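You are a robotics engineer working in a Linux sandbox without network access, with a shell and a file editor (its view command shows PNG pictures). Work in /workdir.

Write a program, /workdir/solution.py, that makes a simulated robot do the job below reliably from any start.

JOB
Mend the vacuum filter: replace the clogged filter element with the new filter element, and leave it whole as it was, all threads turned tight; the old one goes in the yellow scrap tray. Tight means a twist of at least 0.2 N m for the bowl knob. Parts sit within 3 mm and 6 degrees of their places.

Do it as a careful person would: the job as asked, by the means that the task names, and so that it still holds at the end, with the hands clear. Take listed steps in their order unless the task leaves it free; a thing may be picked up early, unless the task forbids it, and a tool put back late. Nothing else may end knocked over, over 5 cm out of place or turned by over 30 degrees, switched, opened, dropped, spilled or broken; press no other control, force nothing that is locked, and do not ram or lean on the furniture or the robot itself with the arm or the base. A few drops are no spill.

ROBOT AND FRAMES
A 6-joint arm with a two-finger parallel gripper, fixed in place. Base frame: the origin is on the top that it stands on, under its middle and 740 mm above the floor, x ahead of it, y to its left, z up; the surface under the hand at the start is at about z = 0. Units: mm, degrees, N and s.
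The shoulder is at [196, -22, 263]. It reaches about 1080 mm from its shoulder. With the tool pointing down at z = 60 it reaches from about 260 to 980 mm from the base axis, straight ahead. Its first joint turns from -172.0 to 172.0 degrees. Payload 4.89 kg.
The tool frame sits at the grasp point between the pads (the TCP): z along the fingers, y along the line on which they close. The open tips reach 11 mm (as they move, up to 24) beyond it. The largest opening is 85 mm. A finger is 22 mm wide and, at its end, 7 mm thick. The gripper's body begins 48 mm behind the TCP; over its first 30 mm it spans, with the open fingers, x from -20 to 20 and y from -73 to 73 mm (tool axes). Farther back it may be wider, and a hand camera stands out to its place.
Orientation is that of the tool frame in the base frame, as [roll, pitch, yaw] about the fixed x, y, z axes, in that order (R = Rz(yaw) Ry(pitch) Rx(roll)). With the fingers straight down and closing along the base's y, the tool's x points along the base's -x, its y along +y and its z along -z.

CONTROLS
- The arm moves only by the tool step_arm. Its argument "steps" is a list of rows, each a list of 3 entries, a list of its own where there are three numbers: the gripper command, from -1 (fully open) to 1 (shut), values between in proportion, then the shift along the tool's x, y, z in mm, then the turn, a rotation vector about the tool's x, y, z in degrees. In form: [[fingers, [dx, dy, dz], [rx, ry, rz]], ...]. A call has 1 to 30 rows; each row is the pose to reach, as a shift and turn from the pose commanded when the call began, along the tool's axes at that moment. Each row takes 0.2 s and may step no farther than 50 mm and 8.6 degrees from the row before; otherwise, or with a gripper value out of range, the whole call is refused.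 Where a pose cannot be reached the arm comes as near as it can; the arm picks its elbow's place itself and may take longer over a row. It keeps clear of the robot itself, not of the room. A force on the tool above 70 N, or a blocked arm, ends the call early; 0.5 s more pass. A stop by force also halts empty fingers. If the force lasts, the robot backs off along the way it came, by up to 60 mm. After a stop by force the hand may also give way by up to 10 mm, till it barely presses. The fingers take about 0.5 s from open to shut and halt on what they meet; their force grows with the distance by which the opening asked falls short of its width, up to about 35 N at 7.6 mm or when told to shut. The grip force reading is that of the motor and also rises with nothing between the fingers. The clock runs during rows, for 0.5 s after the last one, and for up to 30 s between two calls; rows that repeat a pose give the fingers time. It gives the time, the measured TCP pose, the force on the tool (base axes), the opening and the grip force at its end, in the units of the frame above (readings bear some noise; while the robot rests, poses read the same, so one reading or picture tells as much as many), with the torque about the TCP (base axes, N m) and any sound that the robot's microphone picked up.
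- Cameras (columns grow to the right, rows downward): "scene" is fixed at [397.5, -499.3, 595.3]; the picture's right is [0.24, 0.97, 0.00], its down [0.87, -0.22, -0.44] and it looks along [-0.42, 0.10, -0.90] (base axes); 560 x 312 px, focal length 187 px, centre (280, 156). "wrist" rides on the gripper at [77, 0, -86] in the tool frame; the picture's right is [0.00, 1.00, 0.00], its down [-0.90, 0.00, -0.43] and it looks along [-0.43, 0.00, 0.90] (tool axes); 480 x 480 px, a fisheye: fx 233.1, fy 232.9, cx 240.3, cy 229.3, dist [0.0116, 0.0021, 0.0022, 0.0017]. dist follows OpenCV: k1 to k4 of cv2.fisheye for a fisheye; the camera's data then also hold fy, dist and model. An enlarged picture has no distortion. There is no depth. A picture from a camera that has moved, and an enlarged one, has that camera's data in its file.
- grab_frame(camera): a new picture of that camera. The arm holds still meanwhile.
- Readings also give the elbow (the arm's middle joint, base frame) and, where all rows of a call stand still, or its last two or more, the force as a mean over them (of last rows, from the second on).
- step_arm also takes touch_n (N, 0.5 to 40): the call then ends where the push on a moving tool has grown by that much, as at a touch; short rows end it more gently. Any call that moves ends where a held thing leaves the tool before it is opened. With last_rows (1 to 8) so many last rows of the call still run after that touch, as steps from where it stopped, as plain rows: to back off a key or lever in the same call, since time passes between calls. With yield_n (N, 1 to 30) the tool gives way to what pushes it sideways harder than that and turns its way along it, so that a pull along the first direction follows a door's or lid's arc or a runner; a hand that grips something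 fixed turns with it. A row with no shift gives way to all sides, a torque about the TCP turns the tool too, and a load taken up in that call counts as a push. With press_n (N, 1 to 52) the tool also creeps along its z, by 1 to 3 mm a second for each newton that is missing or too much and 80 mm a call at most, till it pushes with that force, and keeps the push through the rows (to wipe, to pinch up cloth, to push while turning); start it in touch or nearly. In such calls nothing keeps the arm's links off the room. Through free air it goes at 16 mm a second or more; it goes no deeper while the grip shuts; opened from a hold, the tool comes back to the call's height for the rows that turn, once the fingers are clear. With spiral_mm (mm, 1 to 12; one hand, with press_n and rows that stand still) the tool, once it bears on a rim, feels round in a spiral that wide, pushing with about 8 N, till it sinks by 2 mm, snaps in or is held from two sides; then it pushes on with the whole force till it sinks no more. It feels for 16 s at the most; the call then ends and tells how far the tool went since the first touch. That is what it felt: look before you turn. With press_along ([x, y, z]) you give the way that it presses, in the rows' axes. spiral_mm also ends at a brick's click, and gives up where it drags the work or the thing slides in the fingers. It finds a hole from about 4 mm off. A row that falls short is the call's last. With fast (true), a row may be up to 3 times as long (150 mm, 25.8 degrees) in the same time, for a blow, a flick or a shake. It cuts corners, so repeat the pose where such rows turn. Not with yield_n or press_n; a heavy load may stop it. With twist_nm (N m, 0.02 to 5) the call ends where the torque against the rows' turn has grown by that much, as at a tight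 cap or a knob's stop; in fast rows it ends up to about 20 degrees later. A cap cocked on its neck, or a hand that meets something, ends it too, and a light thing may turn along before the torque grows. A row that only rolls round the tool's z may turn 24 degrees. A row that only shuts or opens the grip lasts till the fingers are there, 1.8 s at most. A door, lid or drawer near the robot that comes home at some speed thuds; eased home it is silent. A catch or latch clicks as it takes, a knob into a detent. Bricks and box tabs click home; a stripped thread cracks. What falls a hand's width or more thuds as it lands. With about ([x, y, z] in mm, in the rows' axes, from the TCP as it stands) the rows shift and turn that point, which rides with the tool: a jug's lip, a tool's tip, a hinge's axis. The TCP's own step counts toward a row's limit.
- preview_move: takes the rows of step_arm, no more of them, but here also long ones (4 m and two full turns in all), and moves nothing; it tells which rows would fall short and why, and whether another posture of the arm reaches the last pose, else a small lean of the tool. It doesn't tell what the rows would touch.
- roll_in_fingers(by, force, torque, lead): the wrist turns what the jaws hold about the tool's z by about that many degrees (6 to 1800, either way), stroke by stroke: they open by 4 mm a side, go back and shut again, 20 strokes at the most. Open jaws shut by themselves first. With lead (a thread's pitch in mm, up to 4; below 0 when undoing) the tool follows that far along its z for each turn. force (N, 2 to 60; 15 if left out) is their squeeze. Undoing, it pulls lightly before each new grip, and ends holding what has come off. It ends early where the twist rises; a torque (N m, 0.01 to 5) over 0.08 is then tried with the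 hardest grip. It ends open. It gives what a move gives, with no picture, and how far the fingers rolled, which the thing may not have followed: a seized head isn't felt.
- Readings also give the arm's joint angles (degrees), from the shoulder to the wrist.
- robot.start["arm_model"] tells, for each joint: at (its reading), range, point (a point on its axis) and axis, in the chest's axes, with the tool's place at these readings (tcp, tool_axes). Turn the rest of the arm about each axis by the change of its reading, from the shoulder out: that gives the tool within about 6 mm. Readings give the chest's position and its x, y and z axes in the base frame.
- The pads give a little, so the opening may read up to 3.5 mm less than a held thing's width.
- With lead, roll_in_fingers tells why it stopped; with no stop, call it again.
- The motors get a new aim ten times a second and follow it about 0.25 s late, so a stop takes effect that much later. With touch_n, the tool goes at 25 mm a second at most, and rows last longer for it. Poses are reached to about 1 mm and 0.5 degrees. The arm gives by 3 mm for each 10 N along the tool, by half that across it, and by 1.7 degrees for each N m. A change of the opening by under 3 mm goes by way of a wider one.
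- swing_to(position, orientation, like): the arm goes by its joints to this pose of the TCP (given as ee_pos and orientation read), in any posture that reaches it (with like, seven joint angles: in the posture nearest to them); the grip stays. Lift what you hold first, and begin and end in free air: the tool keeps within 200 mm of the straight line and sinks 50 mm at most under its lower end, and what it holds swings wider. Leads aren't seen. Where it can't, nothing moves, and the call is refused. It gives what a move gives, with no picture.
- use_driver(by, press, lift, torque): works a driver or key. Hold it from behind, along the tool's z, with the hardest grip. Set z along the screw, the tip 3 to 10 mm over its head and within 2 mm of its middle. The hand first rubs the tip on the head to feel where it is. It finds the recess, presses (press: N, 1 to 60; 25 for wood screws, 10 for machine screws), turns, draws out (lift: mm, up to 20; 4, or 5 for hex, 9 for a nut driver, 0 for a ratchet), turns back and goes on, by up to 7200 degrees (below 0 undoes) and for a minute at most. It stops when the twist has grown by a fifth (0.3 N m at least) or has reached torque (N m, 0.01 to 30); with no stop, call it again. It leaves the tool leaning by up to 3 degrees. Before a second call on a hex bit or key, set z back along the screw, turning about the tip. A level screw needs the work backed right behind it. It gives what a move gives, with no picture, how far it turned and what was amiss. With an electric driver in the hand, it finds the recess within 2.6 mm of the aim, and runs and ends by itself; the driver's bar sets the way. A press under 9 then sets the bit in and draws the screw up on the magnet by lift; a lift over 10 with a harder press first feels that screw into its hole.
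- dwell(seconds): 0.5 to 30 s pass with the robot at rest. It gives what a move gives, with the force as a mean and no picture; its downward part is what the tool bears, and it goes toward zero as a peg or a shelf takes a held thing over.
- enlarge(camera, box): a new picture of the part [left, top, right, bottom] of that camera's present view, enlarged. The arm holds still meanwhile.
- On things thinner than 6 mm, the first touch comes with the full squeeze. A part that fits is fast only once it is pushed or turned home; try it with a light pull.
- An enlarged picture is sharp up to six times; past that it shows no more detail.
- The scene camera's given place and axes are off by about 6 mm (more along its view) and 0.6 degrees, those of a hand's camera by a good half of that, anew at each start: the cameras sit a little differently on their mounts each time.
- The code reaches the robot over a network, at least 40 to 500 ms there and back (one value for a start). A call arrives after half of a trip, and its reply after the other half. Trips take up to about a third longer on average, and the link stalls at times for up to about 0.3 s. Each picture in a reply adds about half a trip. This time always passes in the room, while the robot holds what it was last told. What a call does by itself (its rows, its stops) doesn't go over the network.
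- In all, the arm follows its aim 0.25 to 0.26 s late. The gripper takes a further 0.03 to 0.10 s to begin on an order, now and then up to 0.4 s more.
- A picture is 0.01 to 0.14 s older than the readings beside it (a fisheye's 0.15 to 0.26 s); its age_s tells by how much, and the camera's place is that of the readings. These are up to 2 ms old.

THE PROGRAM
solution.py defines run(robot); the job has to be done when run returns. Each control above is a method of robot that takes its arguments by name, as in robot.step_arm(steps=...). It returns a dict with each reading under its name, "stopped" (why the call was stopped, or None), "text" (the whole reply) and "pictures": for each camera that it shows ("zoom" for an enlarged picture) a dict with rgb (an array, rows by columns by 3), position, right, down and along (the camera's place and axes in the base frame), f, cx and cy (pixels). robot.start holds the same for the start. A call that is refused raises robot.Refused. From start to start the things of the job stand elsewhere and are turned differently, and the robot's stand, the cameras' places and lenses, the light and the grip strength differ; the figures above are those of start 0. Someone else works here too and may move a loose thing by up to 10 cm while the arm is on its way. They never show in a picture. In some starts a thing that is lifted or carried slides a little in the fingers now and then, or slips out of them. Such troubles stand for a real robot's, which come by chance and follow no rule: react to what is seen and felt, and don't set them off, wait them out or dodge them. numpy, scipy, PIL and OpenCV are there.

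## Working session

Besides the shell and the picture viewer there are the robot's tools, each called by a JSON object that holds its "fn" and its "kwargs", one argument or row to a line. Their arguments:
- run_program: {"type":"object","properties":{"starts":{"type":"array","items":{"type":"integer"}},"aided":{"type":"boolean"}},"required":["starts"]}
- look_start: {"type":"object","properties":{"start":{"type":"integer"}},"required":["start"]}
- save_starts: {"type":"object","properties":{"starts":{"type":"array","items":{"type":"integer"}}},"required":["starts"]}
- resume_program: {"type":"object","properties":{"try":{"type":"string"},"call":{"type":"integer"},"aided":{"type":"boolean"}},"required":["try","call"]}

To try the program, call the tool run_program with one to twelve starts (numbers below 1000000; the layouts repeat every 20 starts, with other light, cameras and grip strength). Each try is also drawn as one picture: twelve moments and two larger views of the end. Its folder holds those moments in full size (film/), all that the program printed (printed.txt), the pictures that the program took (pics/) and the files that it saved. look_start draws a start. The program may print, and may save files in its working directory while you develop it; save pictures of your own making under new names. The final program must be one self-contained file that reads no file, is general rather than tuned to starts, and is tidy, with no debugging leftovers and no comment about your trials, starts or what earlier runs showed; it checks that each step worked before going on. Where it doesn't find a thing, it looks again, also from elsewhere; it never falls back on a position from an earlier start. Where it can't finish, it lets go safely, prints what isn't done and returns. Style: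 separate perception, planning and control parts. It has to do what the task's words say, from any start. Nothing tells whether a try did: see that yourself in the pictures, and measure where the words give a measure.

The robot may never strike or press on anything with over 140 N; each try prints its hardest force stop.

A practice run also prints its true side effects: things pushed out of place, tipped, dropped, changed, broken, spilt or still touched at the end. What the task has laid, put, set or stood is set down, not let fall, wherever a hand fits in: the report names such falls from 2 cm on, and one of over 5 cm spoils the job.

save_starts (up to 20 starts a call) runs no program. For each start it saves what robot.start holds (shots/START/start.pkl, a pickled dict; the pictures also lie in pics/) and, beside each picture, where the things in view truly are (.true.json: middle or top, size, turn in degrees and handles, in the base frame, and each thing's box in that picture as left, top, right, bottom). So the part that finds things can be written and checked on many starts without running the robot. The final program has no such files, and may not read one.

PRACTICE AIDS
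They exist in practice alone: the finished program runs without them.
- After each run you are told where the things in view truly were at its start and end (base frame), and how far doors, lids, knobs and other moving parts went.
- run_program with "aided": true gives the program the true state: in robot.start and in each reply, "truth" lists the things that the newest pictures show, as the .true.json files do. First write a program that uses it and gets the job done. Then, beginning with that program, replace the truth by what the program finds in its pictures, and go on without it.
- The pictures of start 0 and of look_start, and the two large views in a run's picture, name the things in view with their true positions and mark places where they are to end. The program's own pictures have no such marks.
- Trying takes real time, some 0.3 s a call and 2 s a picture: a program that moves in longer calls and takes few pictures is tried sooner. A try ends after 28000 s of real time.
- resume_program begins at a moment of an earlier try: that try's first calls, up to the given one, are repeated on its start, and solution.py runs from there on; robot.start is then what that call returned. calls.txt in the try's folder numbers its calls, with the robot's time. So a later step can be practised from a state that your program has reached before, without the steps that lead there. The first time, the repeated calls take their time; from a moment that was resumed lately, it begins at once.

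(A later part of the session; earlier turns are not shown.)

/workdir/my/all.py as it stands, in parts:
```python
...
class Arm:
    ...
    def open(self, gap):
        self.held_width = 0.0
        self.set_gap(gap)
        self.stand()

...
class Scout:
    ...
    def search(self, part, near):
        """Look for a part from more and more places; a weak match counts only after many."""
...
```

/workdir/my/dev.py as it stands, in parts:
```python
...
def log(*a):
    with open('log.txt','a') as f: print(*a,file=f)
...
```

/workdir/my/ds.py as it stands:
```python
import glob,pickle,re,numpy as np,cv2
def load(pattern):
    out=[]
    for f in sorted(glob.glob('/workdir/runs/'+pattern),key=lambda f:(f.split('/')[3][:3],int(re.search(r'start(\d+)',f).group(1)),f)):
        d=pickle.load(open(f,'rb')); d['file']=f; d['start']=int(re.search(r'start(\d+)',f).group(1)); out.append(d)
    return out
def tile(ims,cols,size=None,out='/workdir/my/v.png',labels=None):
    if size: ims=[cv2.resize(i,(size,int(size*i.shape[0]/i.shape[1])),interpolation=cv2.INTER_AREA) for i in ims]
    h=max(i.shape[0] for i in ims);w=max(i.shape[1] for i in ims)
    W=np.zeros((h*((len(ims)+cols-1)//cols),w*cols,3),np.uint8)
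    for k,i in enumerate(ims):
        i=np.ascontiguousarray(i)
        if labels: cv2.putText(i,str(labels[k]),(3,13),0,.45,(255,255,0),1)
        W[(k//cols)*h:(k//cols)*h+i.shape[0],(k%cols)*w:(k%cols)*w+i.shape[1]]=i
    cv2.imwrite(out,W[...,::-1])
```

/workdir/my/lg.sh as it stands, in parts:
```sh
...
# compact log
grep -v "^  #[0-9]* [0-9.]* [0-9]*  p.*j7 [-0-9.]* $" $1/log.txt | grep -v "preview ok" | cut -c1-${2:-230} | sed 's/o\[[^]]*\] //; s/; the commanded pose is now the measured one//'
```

```bash
cd /workdir && cat > my/sum.py <<'E'
import sys,glob,re,collections,numpy as np
for d in sorted(sum((glob.glob('/workdir/runs/'+(a if '_' in a else a+'_start*')) for a in sys.argv[1:]),[]),key=lambda d:(d.split('/')[-1][:3],int(d.split('start')[1]))):
    try: L=open(d+'/log.txt').read().split('\n')
    except Exception: print(d,'no log'); continue
    print(d.split('/')[-1],'spirals',sum('spiral_mm' in l for l in L),[l for l in L if l.startswith('END')])
    out=[]
    for i,l in enumerate(L):
        if l.startswith('SABOTAGE'): m=re.match(r"SABOTAGE \('(\w+).*'(\w+)'\).*\[(.*)\]",l); out.append(f'\n    {i} DROP {m[1]} {m[2]} z{m[3].split()[-1]}:')
        elif l.startswith('!!'):
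            t=re.sub(r"!! [\d.]+ (\w+) \w+\(.(.*).\) ?",r'\1:\2',l)
            if 'slipped' not in t or not any('SABOTAGE' in x for x in L[i-2:i]): out.append(f'[{i} {t[:60]}]')
        elif re.match('>+ shift',l): m=re.search(r'shift (\w+).* l(-?\d+) held.* rl(-?\d+)',l); out.append(f'shift-{m[1]}({m[2]}>{m[3]})')
        elif re.match('>+ put_aside',l): out.append('aside')
        elif re.match('<+ search',l) and i>60: m=re.search(r'search (\w+).* t(\d+) s([\d.]+) (err\[.*\] true tilt \d+)?',l); out.append(f'found-{m[1]} t{m[2]} s{m[3]}'+(f' E{np.linalg.norm(np.array(m[4][4:].split("]")[0].split(),float)):.0f} tt{m[4].split()[-1]}' if m[4] else '')+';')
        elif 'REFUSED' in l: out.append(l[:80])
        elif 'passed its limit' in l: out.append(f'[{i} FORCE]')
    if out: print('   ',' '.join(out))
E
python3 my/sum.py 020 | cut -c1-600
```

```text
020_start5 spirals 0 ['END 448.5 real 497']
    [89 set_down:the part slipped out of the fingers] [140 search:the bowl was not found] [151 close_on:the fingers met something on the way to the bowl] [165 close_on:the fingers met something on the way to the bowl] [179 close_on:the fingers met something on the way to the bowl] [193 close_on:the fingers met something on the way to the bowl]
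020_start6 spirals 1 ['END 897.4 real 878']
    
    75 DROP sealing take z186.9: found-sealing t1 s0.89 E1 tt0; found-new t1 s0.61 E1 tt0; shift-new(-9>-9) [235 recheck:the baffle plate is no longer where it was] found-baffle t0 s0.72 E1 tt0; 
    280 DROP bowl fit z121.3: found-bowl t1 s0.62 E1 tt0; [329 thread_on:the part slipped out of the fingers] found-sealing t0 s0.89 E1 tt0;
020_start12 spirals 1 ['END 875.7 real 821']
    
    40 DROP knob take z187.5: shift-knob(-46>44) shift-knob(-46>44) 
    142 DROP bowl take z205.7: found-bowl t1 s0.59 E1 tt0; 
    177 DROP baffle take z121.1: found-baffle t1 s0.72 E1 tt0; 
    233 DROP new fit z225.6: found-new t1 s0.67 E1 tt0;
020_start14 spirals 0 ['END 689.0 real 712']
    
    88 DROP bowl take z229.7: found-bowl t1 s0.66 E1 tt0; [185 recheck:the baffle plate is no longer where it was] found-baffle t1 s0.72 E1 tt0;
020_start17 spirals 2 ['END 810.2 real 804']
    
    64 DROP sealing take z187.1: found-sealing t91 s0.81 E1 tt90; shift-sealing(-30>46) 
    122 DROP bowl take z229.5: found-bowl t1 s0.59 E1 tt0; 
    288 DROP sealing fit z105.8: found-sealing t1 s0.89 E1 tt0;
020_start19 spirals 0 ['END 1213.1 real 991']
    
    50 DROP knob take z187.4: found-knob t180 s0.71 E1 tt180; shift-knob(-46>44) shift-knob(-46>44) 
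    128 DROP sealing take z187.1: found-sealing t0 s0.90 E0 tt0; 
    254 DROP baffle fit z192.1: found-baffle t179 s0.77 E2 tt180; shift-baffle(0>24) shift-baffle(-46>46) found-baffle t179 s0.77 E1 tt180; shift-baffle(0>-24) shift-baffle(0>0) shift-baffle(0>0) [377 recheck:the baffle plate is no longer where it was] found-baffle t179 s0.75 E1 tt180; shift-baffle(0>-24) shift-baffle(0>0) shift-baffle(0>0) shift-baffle(0>0) shift-baffle(0>0) shift-baffle(0>0) [520 fit:the baffle plate could not be stood up] shift-baffle(0>0) shift-baffle(46>-46) [558 close_on:the fingers met something on the way to the baffle ] shift-baffle(46>-46) [574 recheck:the baffle pla
020_start20 spirals 1 ['END 860.5 real 839']
    
    112 DROP baffle take z191.9: found-baffle t0 s0.73 E0 tt0; 
    146 DROP clogged scrap z226.4: found-clogged t92 s0.68 E1 tt90; shift-clogged(0>0) [192 recheck:the new element is no longer where it was] found-new t0 s0.63 E1 tt0; 
    283 DROP sealing fit z187.8: found-sealing t0 s0.91 E1 tt0; 
    330 DROP knob fit z188.7: found-knob t179 s0.71 E1 tt180; shift-knob(-46>44) shift-knob(-46>44)
020_start21 spirals 0 ['END 778.5 real 838']
    
    64 DROP sealing take z68.: found-sealing t0 s0.90 E1 tt0; 
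    99 DROP bowl take z205.: found-bowl t91 s0.66 E0 tt90; shift-bowl(-46>44) 
    200 DROP new fit z225.5: found-new t90 s0.74 E1 tt90; shift-new(-46>44) [263 recheck:the baffle plate is no longer where it was] found-baffle t0 s0.73 E1 tt0;
020_start22 spirals 1 ['END 626.5 real 642']
    
    135 DROP clogged scrap z166.5: found-clogged t1 s0.78 E0 tt0; shift-clogged(0>0) 
    230 DROP bowl fit z228.9: found-bowl t91 s0.73 E3 tt90; shift-bowl(0>0) shift-bowl(-46>44) [289 set_down:the arm was stopped on its way] [295 inspect:the arm was stopped on its way] [298 on_rod:the arm was stopped on its way] [301 on_rod:the arm was stopped on its way] [304 on_rod:the arm was stopped on its way]
020_start23 spirals 3 ['END 781.3 real 814']
    
    225 DROP sealing fit z187.5: found-sealing t0 s0.89 E0 tt0;
020_start27 spirals 1 ['END 789.5 real 796']
    
    64 DROP sealing take z186.6: found-sealing t0 s0.89 E0 tt0; shift-new(-18>-18) 
    257 DROP sealing fit z187.3: found-sealing t91 s0.79 E1 tt90; shift-sealing(-30>46) [320 recheck:the knob is no longer where it was] found-knob t0 s0.69 E1 tt0;
020_start30 spirals 0 ['END 899.1 real 833']
    
    179 DROP new fit z120.9: found-new t1 s0.67 E2 tt0; [199 recheck:the new element is no longer where it was] found-new t0 s0.64 E2 tt0; shift-new(-9>-9)
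```

```bash
cd /workdir && sed -n '128,172p;280,298p' runs/020_start22/log.txt | grep -v "   rec \|preview ok" | sed 's/; the commanded pose is now the measured one//; s/ Tz[-0-9.]*//' | cut -c1-250
```

```text
  #113 370.6 4  p[435.6, -278.6, 138.2] o[180.0, 0.0, 127.0] F[0.1, -0.3, -0.3] gap61.9 j7 -0.2 
  #114 371.6 1  p[435.5, -278.3, 125.7] o[180.0, 0.0, 127.0] F[0.7, 0.0, 0.1] gap61.9 j7 -0.2 
  #115 373.4 5 {'touch_n': 5.0} p[436.6, -278.3, 102.4] o[180.0, 0.1, 127.0] F[-0.3, -0.2, -0.7] gap62.1 j7 0.0 
  #116 374.6 1  p[436.6, -278.3, 102.3] o[180.0, 0.1, 127.0] F[0.06, 0.33, 0.53] gap40.0 j7 0.0 
<<< close_on clogged element -> None held [ 0.6 -0.  34.3] gap 40.0
  #117 375.8 2  p[436.0, -278.2, 110.5] o[180.0, 0.1, 127.0] F[0.3, 0.2, -0.1] gap40.0 j7 -0.1 
  #118 377.8 6  p[437.0, -277.2, 224.9] o[180.0, 0.1, 127.0] F[0.4, -0.6, -0.9] gap40.0 j7 0.1 
SABOTAGE ('clogged element', 'scrap') row 12 of 15 [ 677.5 -330.   166.5]
  #120 383.1 1  p[676.5, -329.7, 137.4] o[179.9, -0.1, 134.9] F[-0.09, -0.18, 0.01] gap0.2 j7 5.9 
!! 383.1 set_down Trouble('the part slipped out of the fingers') 
  #121 384.5 1  p[676.5, -329.7, 137.3] o[179.9, -0.1, 134.9] F[-0.14, 0.12, 0.03] gap62.5 j7 5.9 
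  #122 386.0 3  p[677.7, -330.1, 173.3] o[179.9, 0.0, 134.9] F[-0.1, 0.1, -0.2] gap62.5 j7 5.9 
  #123 388.8 dwell {'seconds': 2.0} p[677.7, -330.2, 173.1] o[179.9, -0.1, 134.9] F[-0.28, 0.01, -0.06] gap62.5 j7 5.9 
>> scrap
  #124 391.4 9  p[710.3, -354.4, 388.3] o[-179.9, -0.1, 141.0] F[-0.4, -0.9, -0.2] gap85.3 j7 0.1 
<<< find_tray -> None 
  #126 395.2 11  p[438.8, -276.9, 190.1] o[180.0, 0.3, 126.6] F[-0.4, 0.6, -0.5] gap85.3 j7 0.7 
<<< on_rod clogged element -> None  headerr[0.  0.1]
  #128 400.6 16  p[708.1, -355.2, 391.8] o[-179.8, 0.0, 140.8] F[0.2, -0.7, -0.9] gap85.3 j7 0.1 
  #131 405.0 6  p[630.2, -294.5, 217.0] o[180.0, -0.1, 140.7] F[-0.2, -0.4, -0.2] gap85.3 j7 -0.1 
  #133 407.5 6  p[748.5, -391.5, 219.6] o[-179.9, -0.4, 140.8] F[0.8, -0.4, 0.6] gap85.3 j7 -0.1 
<<<< inspect clogged element -> P[ 677.  -330.9   32.3] t1 s0.78 err[0.  0.1 0.3] true tilt 0
<<< search clogged element -> P[ 677.  -330.9   32.3] t1 s0.78 err[0.  0.1 0.3] true tilt 0
<<< choose_grasp clogged element -> G(H[ 677.  -330.9   67.4] y135 l0 held[ 0.   0.  35.1] w40/62 rl0 direct m87) 
>>> shift clogged element G(H[ 677.  -330.9   67.4] y135 l0 held[ 0.   0.  35.1] w40/62 rl0 direct m87) L(H[ 677.  -329.7   67.1] y135 l0 t0 m27)
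  #137 412.6 7  p[676.5, -329.1, 103.6] o[179.9, 0.0, 134.9] F[0.1, -0.1, 0.5] gap62.4 j7 5.9 
<<<< recheck clogged element -> P[ 677.  -330.9   32.6] t0 s0.74 err[0.  0.1 0.6] true tilt 0
  #139 414.4 1  p[677.1, -330.2, 91.3] o[179.9, 0.0, 134.9] F[0.6, 0.5, -0.3] gap62.4 j7 5.9 
  #140 416.2 5 {'touch_n': 5.0} p[676.2, -330.6, 67.9] o[179.8, 0.1, 134.9] F[0.4, -0.1, -0.4] gap62.4 j7 5.8 
  #141 418.0 1  p[676.2, -330.7, 68.2] o[179.8, 0.1, 134.9] F[-0.25, -0.12, 0.35] gap39.1 j7 5.8 
<<<< close_on clogged element -> None held [-0.6  0.  35.6] gap 39.1
  #142 420.0 6  p[676.5, -330.1, 109.8] o[179.8, 0.1, 134.9] F[-0.2, 0.4, -0.2] gap39.1 j7 5.8 
  #143 424.0 30 {'touch_n': 3.0} p[676.3, -329.5, 68.2] o[179.8, 0.1, 134.9] F[0.0, -0.6, 0.4] gap39.1 j7 5.9 stopped in row 16: TOUCH
  #144 425.5 1  p[676.3, -329.5, 68.2] o[179.8, 0.1, 134.9] F[0.02, -0.25, 0.07] gap62.0 j7 5.9 
  #145 426.9 3  p[675.4, -328.5, 102.6] o[-180.0, -0.2, 134.9] F[0.9, -0.4, 0.0] gap62.0 j7 5.9 
<<<< set_down -> None 
  #146 429.9 11  p[708.1, -354.9, 390.6] o[-179.9, -0.1, 141.0] F[0.0, 0.0, -0.4] gap85.2 j7 -0.2 
<<< find_tray -> None 
  #148 432.7 6  p[630.1, -292.6, 220.5] o[-180.0, 0.0, 140.9] F[-0.2, 0.0, -0.4] gap85.2 j7 -0.2 
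  #150 434.9 4  p[746.5, -385.3, 220.4] o[-179.9, -0.3, 141.0] F[-0.2, 0.7, -0.4] gap85.2 j7 0.0 
  #238 595.5 12  p[294.3, -301.5, 87.8] o[179.9, -45.6, 112.9] F[-0.7, -0.7, -0.3] gap79.2 j7 -2.7 
<<<< recheck bowl -> P[ 270.2 -245.2   27.9] t88 s0.60 err[ 0.2 -2.2 -1.1] true tilt 90
  #240 597.4 1  p[290.9, -294.5, 79.6] o[179.9, -45.5, 112.9] F[-0.1, 0.2, -0.2] gap79.2 j7 -2.8 
  #241 601.1 14 {'touch_n': 5.0} p[271.6, -250.4, 33.5] o[179.9, -45.4, 112.9] F[0.3, 0.0, 0.9] gap79.2 j7 -3.1 
  #242 602.8 1  p[271.7, -250.5, 33.6] o[179.9, -45.4, 112.9] F[-0.05, 0.02, 0.14] gap56.8 j7 -3.1 
<<<< close_on bowl -> None held [-0.2  0.   7.8] gap 56.8
  #243 607.2 18  p[306.1, -348.0, 86.6] o[-179.8, 44.5, 180.0] F[-0.4, -0.5, -0.7] gap56.8 j7 -103.3 
  #244 611.1 30 {'touch_n': 3.0} p[305.6, -348.1, 46.1] o[-179.9, 44.4, 179.9] F[0.1, -0.9, 0.4] gap56.8 j7 -103.2 stopped in row 16: TOUCH
  #245 612.3 1  p[305.6, -348.1, 46.0] o[-179.9, 44.4, 179.9] F[-0.35, -0.01, -0.04] gap79.0 j7 -103.2 
  #246 614.2 7  p[269.9, -348.0, 82.1] o[-179.9, 44.4, 179.9] F[0.6, 0.2, -0.5] gap79.0 j7 -111.5 out of reach, approached as far as the arm can: row 5 (row 5: the arm would meet the robot's body; short by 6.0 mm and 0.0 degrees)
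!! 614.2 set_down Trouble('the arm was stopped on its way') 
  #247 615.2 1  p[270.0, -348.0, 82.0] o[-179.9, 44.4, 179.9] F[0.02, -0.14, -0.03] gap79.0 j7 -111.4 
  #248 616.2 7  p[268.8, -347.7, 83.0] o[-179.9, 44.4, 179.9] F[0.4, -0.3, 0.1] gap79.0 j7 -111.7 out of reach, approached as far as the arm can: row 1 (row 1: the arm would meet the robot's body; short by 10.0 mm and 0.0 degrees)
  #249 619.1 dwell {'seconds': 2.0} p[268.8, -347.6, 82.9] o[-179.9, 44.4, 179.9] F[-0.02, 0.12, -0.28] gap79.0 j7 -111.7 
>> fit bowl
  #250 620.6 17  p[268.8, -347.6, 82.8] o[-179.9, 44.4, 179.9] F[-0.1, -0.7, 0.0] gap85.2 j7 -111.7 out of reach, approached as far as the arm can: row 1 (row 1: the arm would meet the robot's body; short by 34.0 mm and 0.0 degrees)
!! 620.6 inspect Trouble('the arm was stopped on its way') 
>> fit bowl
  #251 621.6 14  p[268.8, -347.6, 82.9] o[-179.9, 44.4, 179.9] F[0.5, 0.4, -0.2] gap85.2 j7 -111.7 out of reach, approached as far as the arm can: row 1 (row 1: the arm would meet the robot's body; short by 36.0 mm and 0.0 degrees)
```

```bash
cd /workdir && sed -n '78,152p' runs/020_start5/log.txt | grep -v "   rec \|preview ok\|^  #[0-9]* [0-9.]* [0-9]*  p.*j7 [-0-9.]* $" | sed 's/; the commanded pose is now the measured one//; s/ Tz[-0-9.]*//' | cut -c1-250; cd my; python3 -c "
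from P import *
D=[d for d in load('020_start5/d*.pkl') if 'bowl' in d['tag'] and d['tag'].startswith(('on_rod','inspect'))]
print([(d['file'][-24:],d['truth']['filter bowl']['tilt']) for d in D][:8], D[-1]['truth']['filter bowl'])
tile([d['pic']['rgb'] for d in D[:8]],4,330,labels=[d['file'].split('/')[-1] for d in D[:8]])"
```

```text
<<< on_rod bowl -> P[ 117.  -478.9   76.1] t1 s0.40 err[-0.   0.1 -1.9] true tilt 0 headerr[0.5 0.3]
<<< choose_spot bowl -> L(H[  60.  -708.    67.3] y90 l0 t0 m38) 
  #75 299.9 8 {'touch_n': 5.0} p[116.8, -478.8, 108.0] o[-180.0, -0.2, 80.4] F[-0.7, 0.2, -0.2] gap79.2 j7 0.2 
<<< close_on bowl -> None held [ 0.3  0.  30.2] gap 56.0
  #79 305.6 13  p[110.2, -512.0, 228.8] o[-179.9, -0.3, 81.7] F[0.3, -0.1, -0.1] gap0.0 j7 -1.1 stopped in row 3: the held thing left the tool
!! 305.6 set_down Trouble('the part slipped out of the fingers') 
  #82 311.1 dwell {'seconds': 2.0} p[110.8, -511.8, 276.8] o[-179.9, -0.3, 81.7] F[0.02, -0.05, -0.18] gap79.4 j7 -1.1 
>> take_off bowl
<<< take_overview -> None 
<<< on_rod bowl -> None  headerr[0.5 0.3]
<<<< inspect bowl -> P[ 118.  -467.5   38.4] t91 s0.28 err[  9.    9.5 -67.6] true tilt 19
<<<< inspect bowl -> P[  91.2 -472.2   78. ] t1 s0.20 err[-17.8   4.8 -28. ] true tilt 19
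<<<< inspect bowl -> P[ 114.2 -469.9   68.4] t90 s0.29 err[  5.2   7.1 -37.6] true tilt 19
<<<< inspect bowl -> P[  37.  -597.1   34.4] t90 s0.02 err[ -72.  -120.1  -71.6] true tilt 19
!! 383.2 search Trouble('the bowl was not found') 
>> take_off bowl
<<< take_overview -> None 
<<< on_rod bowl -> P[ 116.8 -475.3   78.9] t1 s0.25 err[  7.8   1.7 -27.1] true tilt 19 headerr[0.5 0.2]
<<< choose_spot bowl -> L(H[  60.  -708.    67.3] y90 l0 t0 m38) 
  #137 396.1 8 {'touch_n': 5.0} p[115.9, -480.2, 147.2] o[-179.4, 0.3, 80.5] F[-0.2, 0.4, 2.6] gap79.7 j7 0.3 stopped in row 2: TOUCH
!! 396.1 close_on Trouble('the fingers met something on the way to the bowl') 
[('rt5/d071_on_rod_bowl.pkl', 0), ('rt5/d086_on_rod_bowl.pkl', 19), ('t5/d094_inspect_bowl.pkl', 19), ('t5/d096_inspect_bowl.pkl', 19), ('t5/d102_inspect_bowl.pkl', 19), ('t5/d104_inspect_bowl.pkl', 19), ('t5/d114_inspect_bowl.pkl', 19), ('t5/d116_inspect_bowl.pkl', 19)] {'name': 'filter bowl', 'centre': [109.0, -478.0, 106.0], 'size': [57.0, 57.0, 76.0], 'yaw': -84.0, 'tilt': 19, 'foot_top_z': [58.0, 154.0]}
```

View /workdir/my/v.png

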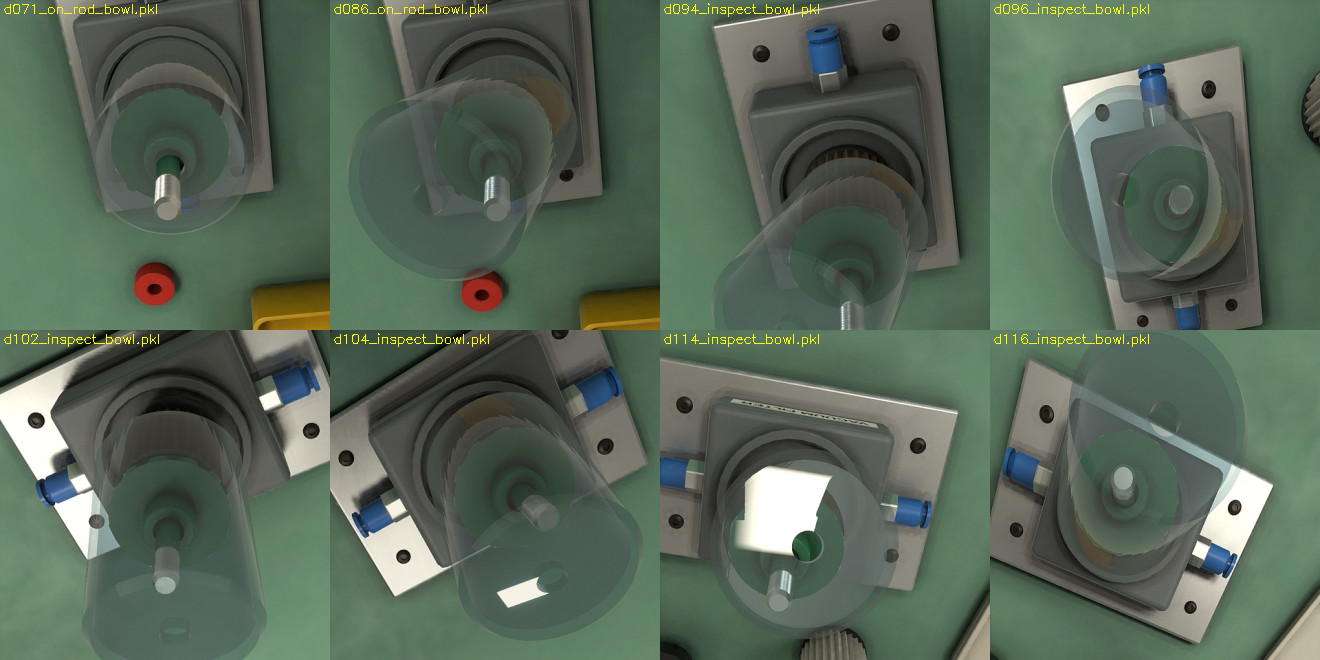

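```bash
cd /workdir && sed -n '254,385p' runs/020_start19/log.txt | grep -v "   rec \|preview ok\|^  #[0-9]* [0-9.]* [0-9]*  p.*j7 [-0-9.]* $\|take_overview\|set_down ->\|choose_\|search" | sed 's/; the commanded pose is now the measured one//; s/ Tz[-0-9.]*//; s/ o\[[^]]*\]//; s/baffle plate//' | cut -c1-210 | head -50; grep -h "shift knob" runs/020_start12/log.txt | cut -c1-200
```

```text
<<< close_on  -> None held [-0.3  0.  22.6] gap 17.9
SABOTAGE ('', 'fit') row 6 of 14 [ 299.9 -419.7  192.1]
!! 586.2 thread_on Trouble('the part slipped out of the fingers') 
  #227 591.7 dwell {'seconds': 2.0} p[281.6, -438.4, 220.8] F[0.08, 0.02, 0.15] gap39.8 j7 -1.3 
>> fit 
<<< on_rod  -> None  headerr[0.5 0.4]
<<<< inspect  -> P[ 287.1 -433.5    7.4] t179 s0.77 err[ 0.1  1.5 -0.6] true tilt 180
>>> shift  G(H[ 287.1 -436.5   27.4] y90 l0 held[ 3.  0. 20.] w43/65 rl24 shift m128) L(H[ 211.  -410.1   30. ] y202 l24 t156 m47)
<<<< recheck  -> P[ 287.2 -433.8    7.7] t179 s0.74 err[ 0.2  1.2 -0.3] true tilt 180
  #244 620.7 4 {'touch_n': 5.0} p[286.9, -436.9, 27.9] F[0.3, 1.0, -0.8] gap65.5 j7 11.7 
<<<< close_on  -> None held [ 3.1  0.  20.4] gap 43.2
  #247 631.2 30 {'touch_n': 3.0} p[210.8, -410.3, 29.9] F[0.0, -0.3, 0.5] gap43.2 j7 -124.8 stopped in row 16: TOUCH
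<<< inspect  -> P[ 222.7 -405.3   10.5] t161 s0.67 err[1.7 0.7 2.5] true tilt 180
  #257 preview SHORT would fall short: row 12, 13 (row 12: the arm would meet the robot's body; short by 23.0 mm and 0.0 degrees; no clear posture reaches the last pose fr
  #258 preview SHORT would fall short: row 12, 13 (row 12: the arm would meet the robot's body; short by 14.0 mm and 0.0 degrees; no clear posture reaches the last pose fr
>>> shift  G(H[ 230.  -405.1   28.8] y182 l-46 held[-8.  0. 18.] w43/65 rl46 shift m79) L(H[ 307.1 -403.    29.7] y68 l46 t65 m36)
<<<< recheck  -> P[ 222.3 -405.7   10.3] t167 s0.64 err[1.3 0.3 2.3] true tilt 180
  #263 656.8 7 {'touch_n': 5.0} p[229.9, -405.3, 28.6] F[-0.6, 0.9, -0.1] gap65.8 j7 -57.2 
<<<< close_on  -> None held [-7.6 -0.  18.4] gap 42.7
  #266 667.9 29 {'touch_n': 3.0} p[307.6, -403.1, 30.5] F[0.2, 0.6, 0.9] gap42.7 j7 45.1 stopped in row 16: TOUCH
<<< inspect  -> P[ 291.8 -433.3   16.5] t156 s0.24 err[ 2.8 10.7  8.5] true tilt 180
<<<< inspect  -> P[ 289.3 -443.3    7.8] t179 s0.77 err[ 0.3  0.7 -0.2] true tilt 180
>>> shift  G(H[ 288.5 -440.4   27.8] y105 l0 held[-3.  0. 20.] w43/65 rl-24 shift m128) L(H[ 228.  -413.4   30. ] y90 l-24 t156 m58)
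<<<< recheck  -> P[ 289.3 -443.4    8.1] t179 s0.73 err[0.3 0.6 0.1] true tilt 180
  #287 706.4 4 {'touch_n': 5.0} p[289.2, -440.5, 28.4] F[-0.6, -0.6, 0.6] gap65.4 j7 -2.9 
<<<< close_on  -> None held [-2.9 -0.  20.5] gap 42.9
  #290 714.4 30 {'touch_n': 3.0} p[228.4, -413.3, 31.0] F[0.5, -0.2, 1.2] gap42.9 j7 3.8 stopped in row 16: TOUCH
<<< inspect  -> P[ 229.1 -400.5   10.4] t160 s0.55 err[0.1 2.5 2.4] true tilt 180
  #297 preview SHORT would fall short: row 11, 12 (row 11: the arm would meet the robot's body; short by 42.0 mm and 0.0 degrees; no clear posture reaches the last pose fr
>>> shift  G(H[ 229.1 -400.5   27.4] y87 l0 held[ 0.  0. 17.] w43/65 rl0 shift m37) L(H[ 312.  -420.    27.5] y112 l0 t156 m72)
<<<< recheck  -> P[ 229.1 -400.9    9.9] t169 s0.62 err[0.1 2.1 1.9] true tilt 180
  #305 736.9 6 {'touch_n': 5.0} p[228.6, -400.9, 26.5] F[0.0, 0.3, -0.3] gap65.1 j7 8.0 
<<<< close_on  -> None held [-0.1 -0.  16.8] gap 43.5
  #308 745.0 30 {'touch_n': 3.0} p[312.0, -419.0, 26.7] F[-0.2, -0.2, 0.4] gap43.2 j7 -7.5 stopped in row 17: TOUCH
<<< inspect  -> P[ 311.8 -418.2   10.4] t162 s0.60 err[-1.2  2.8  2.4] true tilt 179 STALE
  #315 preview SHORT would fall short: row 11, 12 (row 11: the arm would meet the robot's body; short by 18.0 mm and 0.0 degrees; no clear posture reaches the last pose fr
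>>> shift  G(H[ 311.8 -418.2   27.4] y105 l0 held[ 0.  0. 17.] w43/65 rl0 shift m37) L(H[ 240.  -420.    27.5] y90 l0 t156 m72)
!! 763.5 recheck Trouble('the  is no longer where it was') 
>> fit 
<<< inspect  -> P[ 321.7 -420.8   10.4] t162 s0.01 err[-17.3  75.2   2.4] true tilt 180
>>> shift knob G(H[ 323.5 -436.6   26.6] y120 l-46 held[-5.  0. 20.] w33/55 rl44 shift m104) L(H[ 276.  -534.4   27.3] y90 l44 t90 m56)
>>> shift knob G(H[ 278.8 -568.9   26.5] y90 l-46 held[ 5.  0. 19.] w33/55 rl44 shift m111) L(H[ 246.9 -593.1   26.1] y45 l44 t0 m44)
```

```bash
cd /workdir; wc -l src/*.py; cat src/a_head.py src/b_geom.py src/c_parts.py
```

```text
   17 src/a_head.py
   53 src/b_geom.py
  150 src/c_parts.py
  315 src/d_see.py
   97 src/e_find.py
  364 src/f_plan.py
  178 src/g_arm.py
  208 src/h_look.py
  302 src/i_job.py
 1684 total
"""Replace the clogged element of the vacuum filter.

The filter is a stack on a threaded rod: element, baffle, bowl, sealing ring, knob.
The stack is taken off and parked on the bench, the old element is set in the scrap
tray, and the stack is rebuilt on the new element and tightened.

Lengths are in mm and angles in degrees, in the base frame unless stated otherwise.
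"""
from dataclasses import dataclass, replace
from functools import partial
from itertools import combinations, product

import cv2
import numpy as np
from scipy import ndimage, optimize
from scipy.spatial.transform import Rotation


# ======================================================================================
# Geometry
# ======================================================================================

UP = np.array([0.0, 0.0, 1.0])


def heading(angle):
    """Horizontal unit vector at the given angle."""
    return np.array([np.cos(np.radians(angle)), np.sin(np.radians(angle))])


def bearing(vector):
    return float(np.degrees(np.arctan2(vector[1], vector[0])))


def wrap(angle):
    return (angle + 180.0) % 360.0 - 180.0


def at(xy, z):
    return np.array([xy[0], xy[1], z], float)


def distance(a, b):
    """Horizontal distance between two points."""
    return float(np.hypot(a[0] - b[0], a[1] - b[1]))


def turn(rotvec):
    return Rotation.from_rotvec(rotvec, degrees=True).as_matrix()


def rotvec_of(matrix):
    return Rotation.from_matrix(matrix).as_rotvec(degrees=True)


def tool_down(yaw, lean=0.0):
    """Tool axes: fingers down, camera side towards yaw, wrist leaning to that side."""
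    c, s = heading(yaw)
    return np.array([[c, s, 0.0], [s, -c, 0.0], [0.0, 0.0, -1.0]]) @ turn([0.0, -lean, 0.0])


def yaw_and_lean(axes):
    yaw = bearing(axes[:, 1]) + 90.0
    return yaw, float(np.degrees(np.arctan2(-axes[:2, 2] @ heading(yaw), -axes[2, 2])))


def tip_reach(gap):
    """How far the fingertips reach beyond the TCP; they swing forward on a linkage."""
    return 11.0 + 0.92 * (np.sqrt(57.15 ** 2 - (gap / 2.0 - 4.9) ** 2) - 43.04)



# ======================================================================================
# The parts
# ======================================================================================

@dataclass(frozen=True)
class Colour:
    """Log red/green, log blue/green and log brightness, all relative to the bench mat."""
    middle: tuple
    spread: tuple

    def fit(self, colours):
        off = (colours - np.float32(self.middle)) / np.float32(self.spread)
        return np.exp(-0.5 * np.minimum((off ** 2).sum(-1), 6.0) ** 2)


MAT = Colour((0.02, 0.0, -0.2), (0.10, 0.07, 1.1))
BLACK = Colour((0.28, 0.13, -0.85), (0.17, 0.14, 0.75))
GLOSSY_BLACK = Colour((0.17, 0.07, -1.0), (0.28, 0.16, 0.70))
WHITE = Colour((0.29, 0.07, 0.2), (0.14, 0.11, 0.80))
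BROWN = Colour((0.48, -0.14, -0.7), (0.17, 0.17, 0.90))
CLEAR = Colour((0.13, 0.125, 0.0), (0.13, 0.075, 0.70))
GREEN = Colour((-0.38, -0.14, -0.5), (0.24, 0.20, 1.0))
RED = Colour((1.35, 0.0, -0.5), (0.70, 0.35, 1.0))
BRASS = Colour((0.55, -0.75, -0.3), (0.35, 0.65, 1.4))
STEEL = Colour((0.22, 0.11, 0.3), (0.25, 0.18, 1.1))
YELLOW = Colour((0.56, -1.15, -0.1), (0.28, 0.65, 1.3))
BLUE = Colour((-0.35, 0.72, 0.0), (0.50, 0.36, 1.2))


@dataclass(frozen=True)
class Drum:
    """One cylindrical section of a part; heights count from the part's foot."""
    radius: float
    bottom: float
    top: float
    side: Colour
    face: Colour


@dataclass(frozen=True)
class Part:
    name: str
    drums: tuple
    rims: tuple             # (radius, height) of the circles that show as edges
    seat: float             # height of its foot in the assembled filter
    hold: float             # height of the fingertips above its foot when held upright
    bore: float             # radius of its hole
    reversible: bool = False
    clear: bool = False
    rests: tuple = (0.0, 90.0, 180.0)   # tilts at which it can rest on the bench
    rights_from: float = 15.0           # tilt from which it safely settles on its foot

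    @property
    def height(self):
        return self.drums[-1].top

    @property
    def radius(self):
        return max(drum.radius for drum in self.drums)

    @property
    def reach(self):
        """Radius of the ball round its centre that holds it."""
        return float(np.hypot(self.radius, self.height / 2.0))

    @property
    def perch(self):
        """Height of its foot when it is caught on the tip of the rod."""
        return ROD_TOP - (1.0 if self.bore else self.height - 3.0)

    def rest_near(self, tilt):
        return min(self.rests, key=lambda rest: abs(rest - tilt))

    def depth_below_centre(self, tilt):
        """How far the lowest point lies under the centre when the axis is tilted."""
        c, s = heading(tilt)
        return max(drum.radius * abs(s) + (self.height / 2.0 - z) * c
                   for drum in self.drums for z in (drum.bottom, drum.top))


def element(name, pleats):
    drums = (Drum(20.2, 0.0, 4.0, GLOSSY_BLACK, BLACK), Drum(19.9, 4.0, 52.0, pleats, pleats),
             Drum(20.2, 52.0, 56.0, GLOSSY_BLACK, BLACK))
    return Part(name, drums, rims=((20.2, 0.0), (20.2, 56.0), (9.0, 0.0), (9.0, 56.0)),
                seat=40.0, hold=41.0, bore=9.0, reversible=True)


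OLD_ELEMENT = element("clogged element", BROWN)
NEW_ELEMENT = element("new element", WHITE)
BAFFLE = Part("baffle plate", (Drum(21.7, 0.0, 3.8, GREEN, GREEN), Drum(8.9, 3.8, 15.0, GREEN, GREEN)),
              rims=((21.7, 0.4), (21.7, 3.8), (8.9, 3.8), (8.9, 14.6), (4.5, 0.3), (4.5, 14.6)),
              seat=96.0, hold=6.5, bore=4.7, rests=(0.0, 156.0, 180.0), rights_from=68.0)
BOWL = Part("bowl", (Drum(28.4, 0.0, 76.0, CLEAR, CLEAR),),
            rims=((28.4, 0.4), (28.4, 74.8), (25.0, 0.4), (25.0, 73.0), (4.7, 75.5)),
            seat=40.0, hold=48.0, bore=0.0, clear=True)
RING = Part("sealing ring", (Drum(13.0, 0.0, 12.0, RED, RED),),
            rims=((13.0, 0.3), (13.0, 11.7), (4.4, 0.3), (4.4, 11.7)),
            seat=116.0, hold=2.0, bore=4.7, reversible=True, rights_from=35.0)
KNOB = Part("knob", (Drum(8.5, 0.0, 5.4, BRASS, BRASS), Drum(16.5, 5.4, 18.0, GLOSSY_BLACK, BLACK)),
            rims=((8.5, 0.0), (16.5, 5.4), (16.5, 17.8), (4.4, 0.0), (4.9, 18.0)),
            seat=128.0, hold=3.0, bore=4.7)
ROD_END = Part("rod", (Drum(3.95, 0.0, 12.6, STEEL, STEEL), Drum(3.0, 12.6, 14.0, STEEL, STEEL)),
               rims=((3.95, 12.6), (3.0, 14.0)), seat=130.0, hold=0.0, bore=0.0)

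ROD_TOP = ROD_END.seat + ROD_END.height
THREAD_PITCH = 1.25
THREAD_START = 135.5        # height of the knob's foot where it meets the thread
PLATE_SIZE, PLATE_TOP = np.array([150.0, 100.0]), 10.0
BODY_SIZE, BODY_TOP = np.array([84.0, 84.0]), 40.0
FITTING_SPAN = 120.0
TRAY_SIZE, TRAY_TOP, TRAY_FLOOR = np.array([150.0, 120.0]), 35.0, 4.0


@dataclass
class Footprint:
    """Middle of a thing on the bench, and the direction of its long side."""
    xy: np.ndarray
    yaw: float

    def point(self, along, across):
        return self.xy + along * heading(self.yaw) + across * heading(self.yaw + 90.0)

    def covers(self, xy, size):
        offset = xy[:2] - self.xy
        return bool((np.abs([offset @ heading(self.yaw), offset @ heading(self.yaw + 90.0)]) < size / 2.0).all())


@dataclass
class Pose:
    """Where a part is: its centre, and its axis from the foot to the top."""
    centre: np.ndarray
    axis: np.ndarray
    score: float = 0.0      # how well it suits the views that it was measured in
    views: tuple = ()

    @property
    def tilt(self):
        return float(np.degrees(np.arccos(np.clip(self.axis[2], -1.0, 1.0))))

    @property
    def axes(self):
        first = np.cross(self.axis, UP if abs(self.axis[2]) < 0.9 else [1.0, 0.0, 0.0])
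        first /= np.linalg.norm(first)
        return np.stack([first, np.cross(self.axis, first), self.axis], axis=1)


def standing(part, xy, foot):
    return Pose(at(xy, foot + part.height / 2.0), UP)
```

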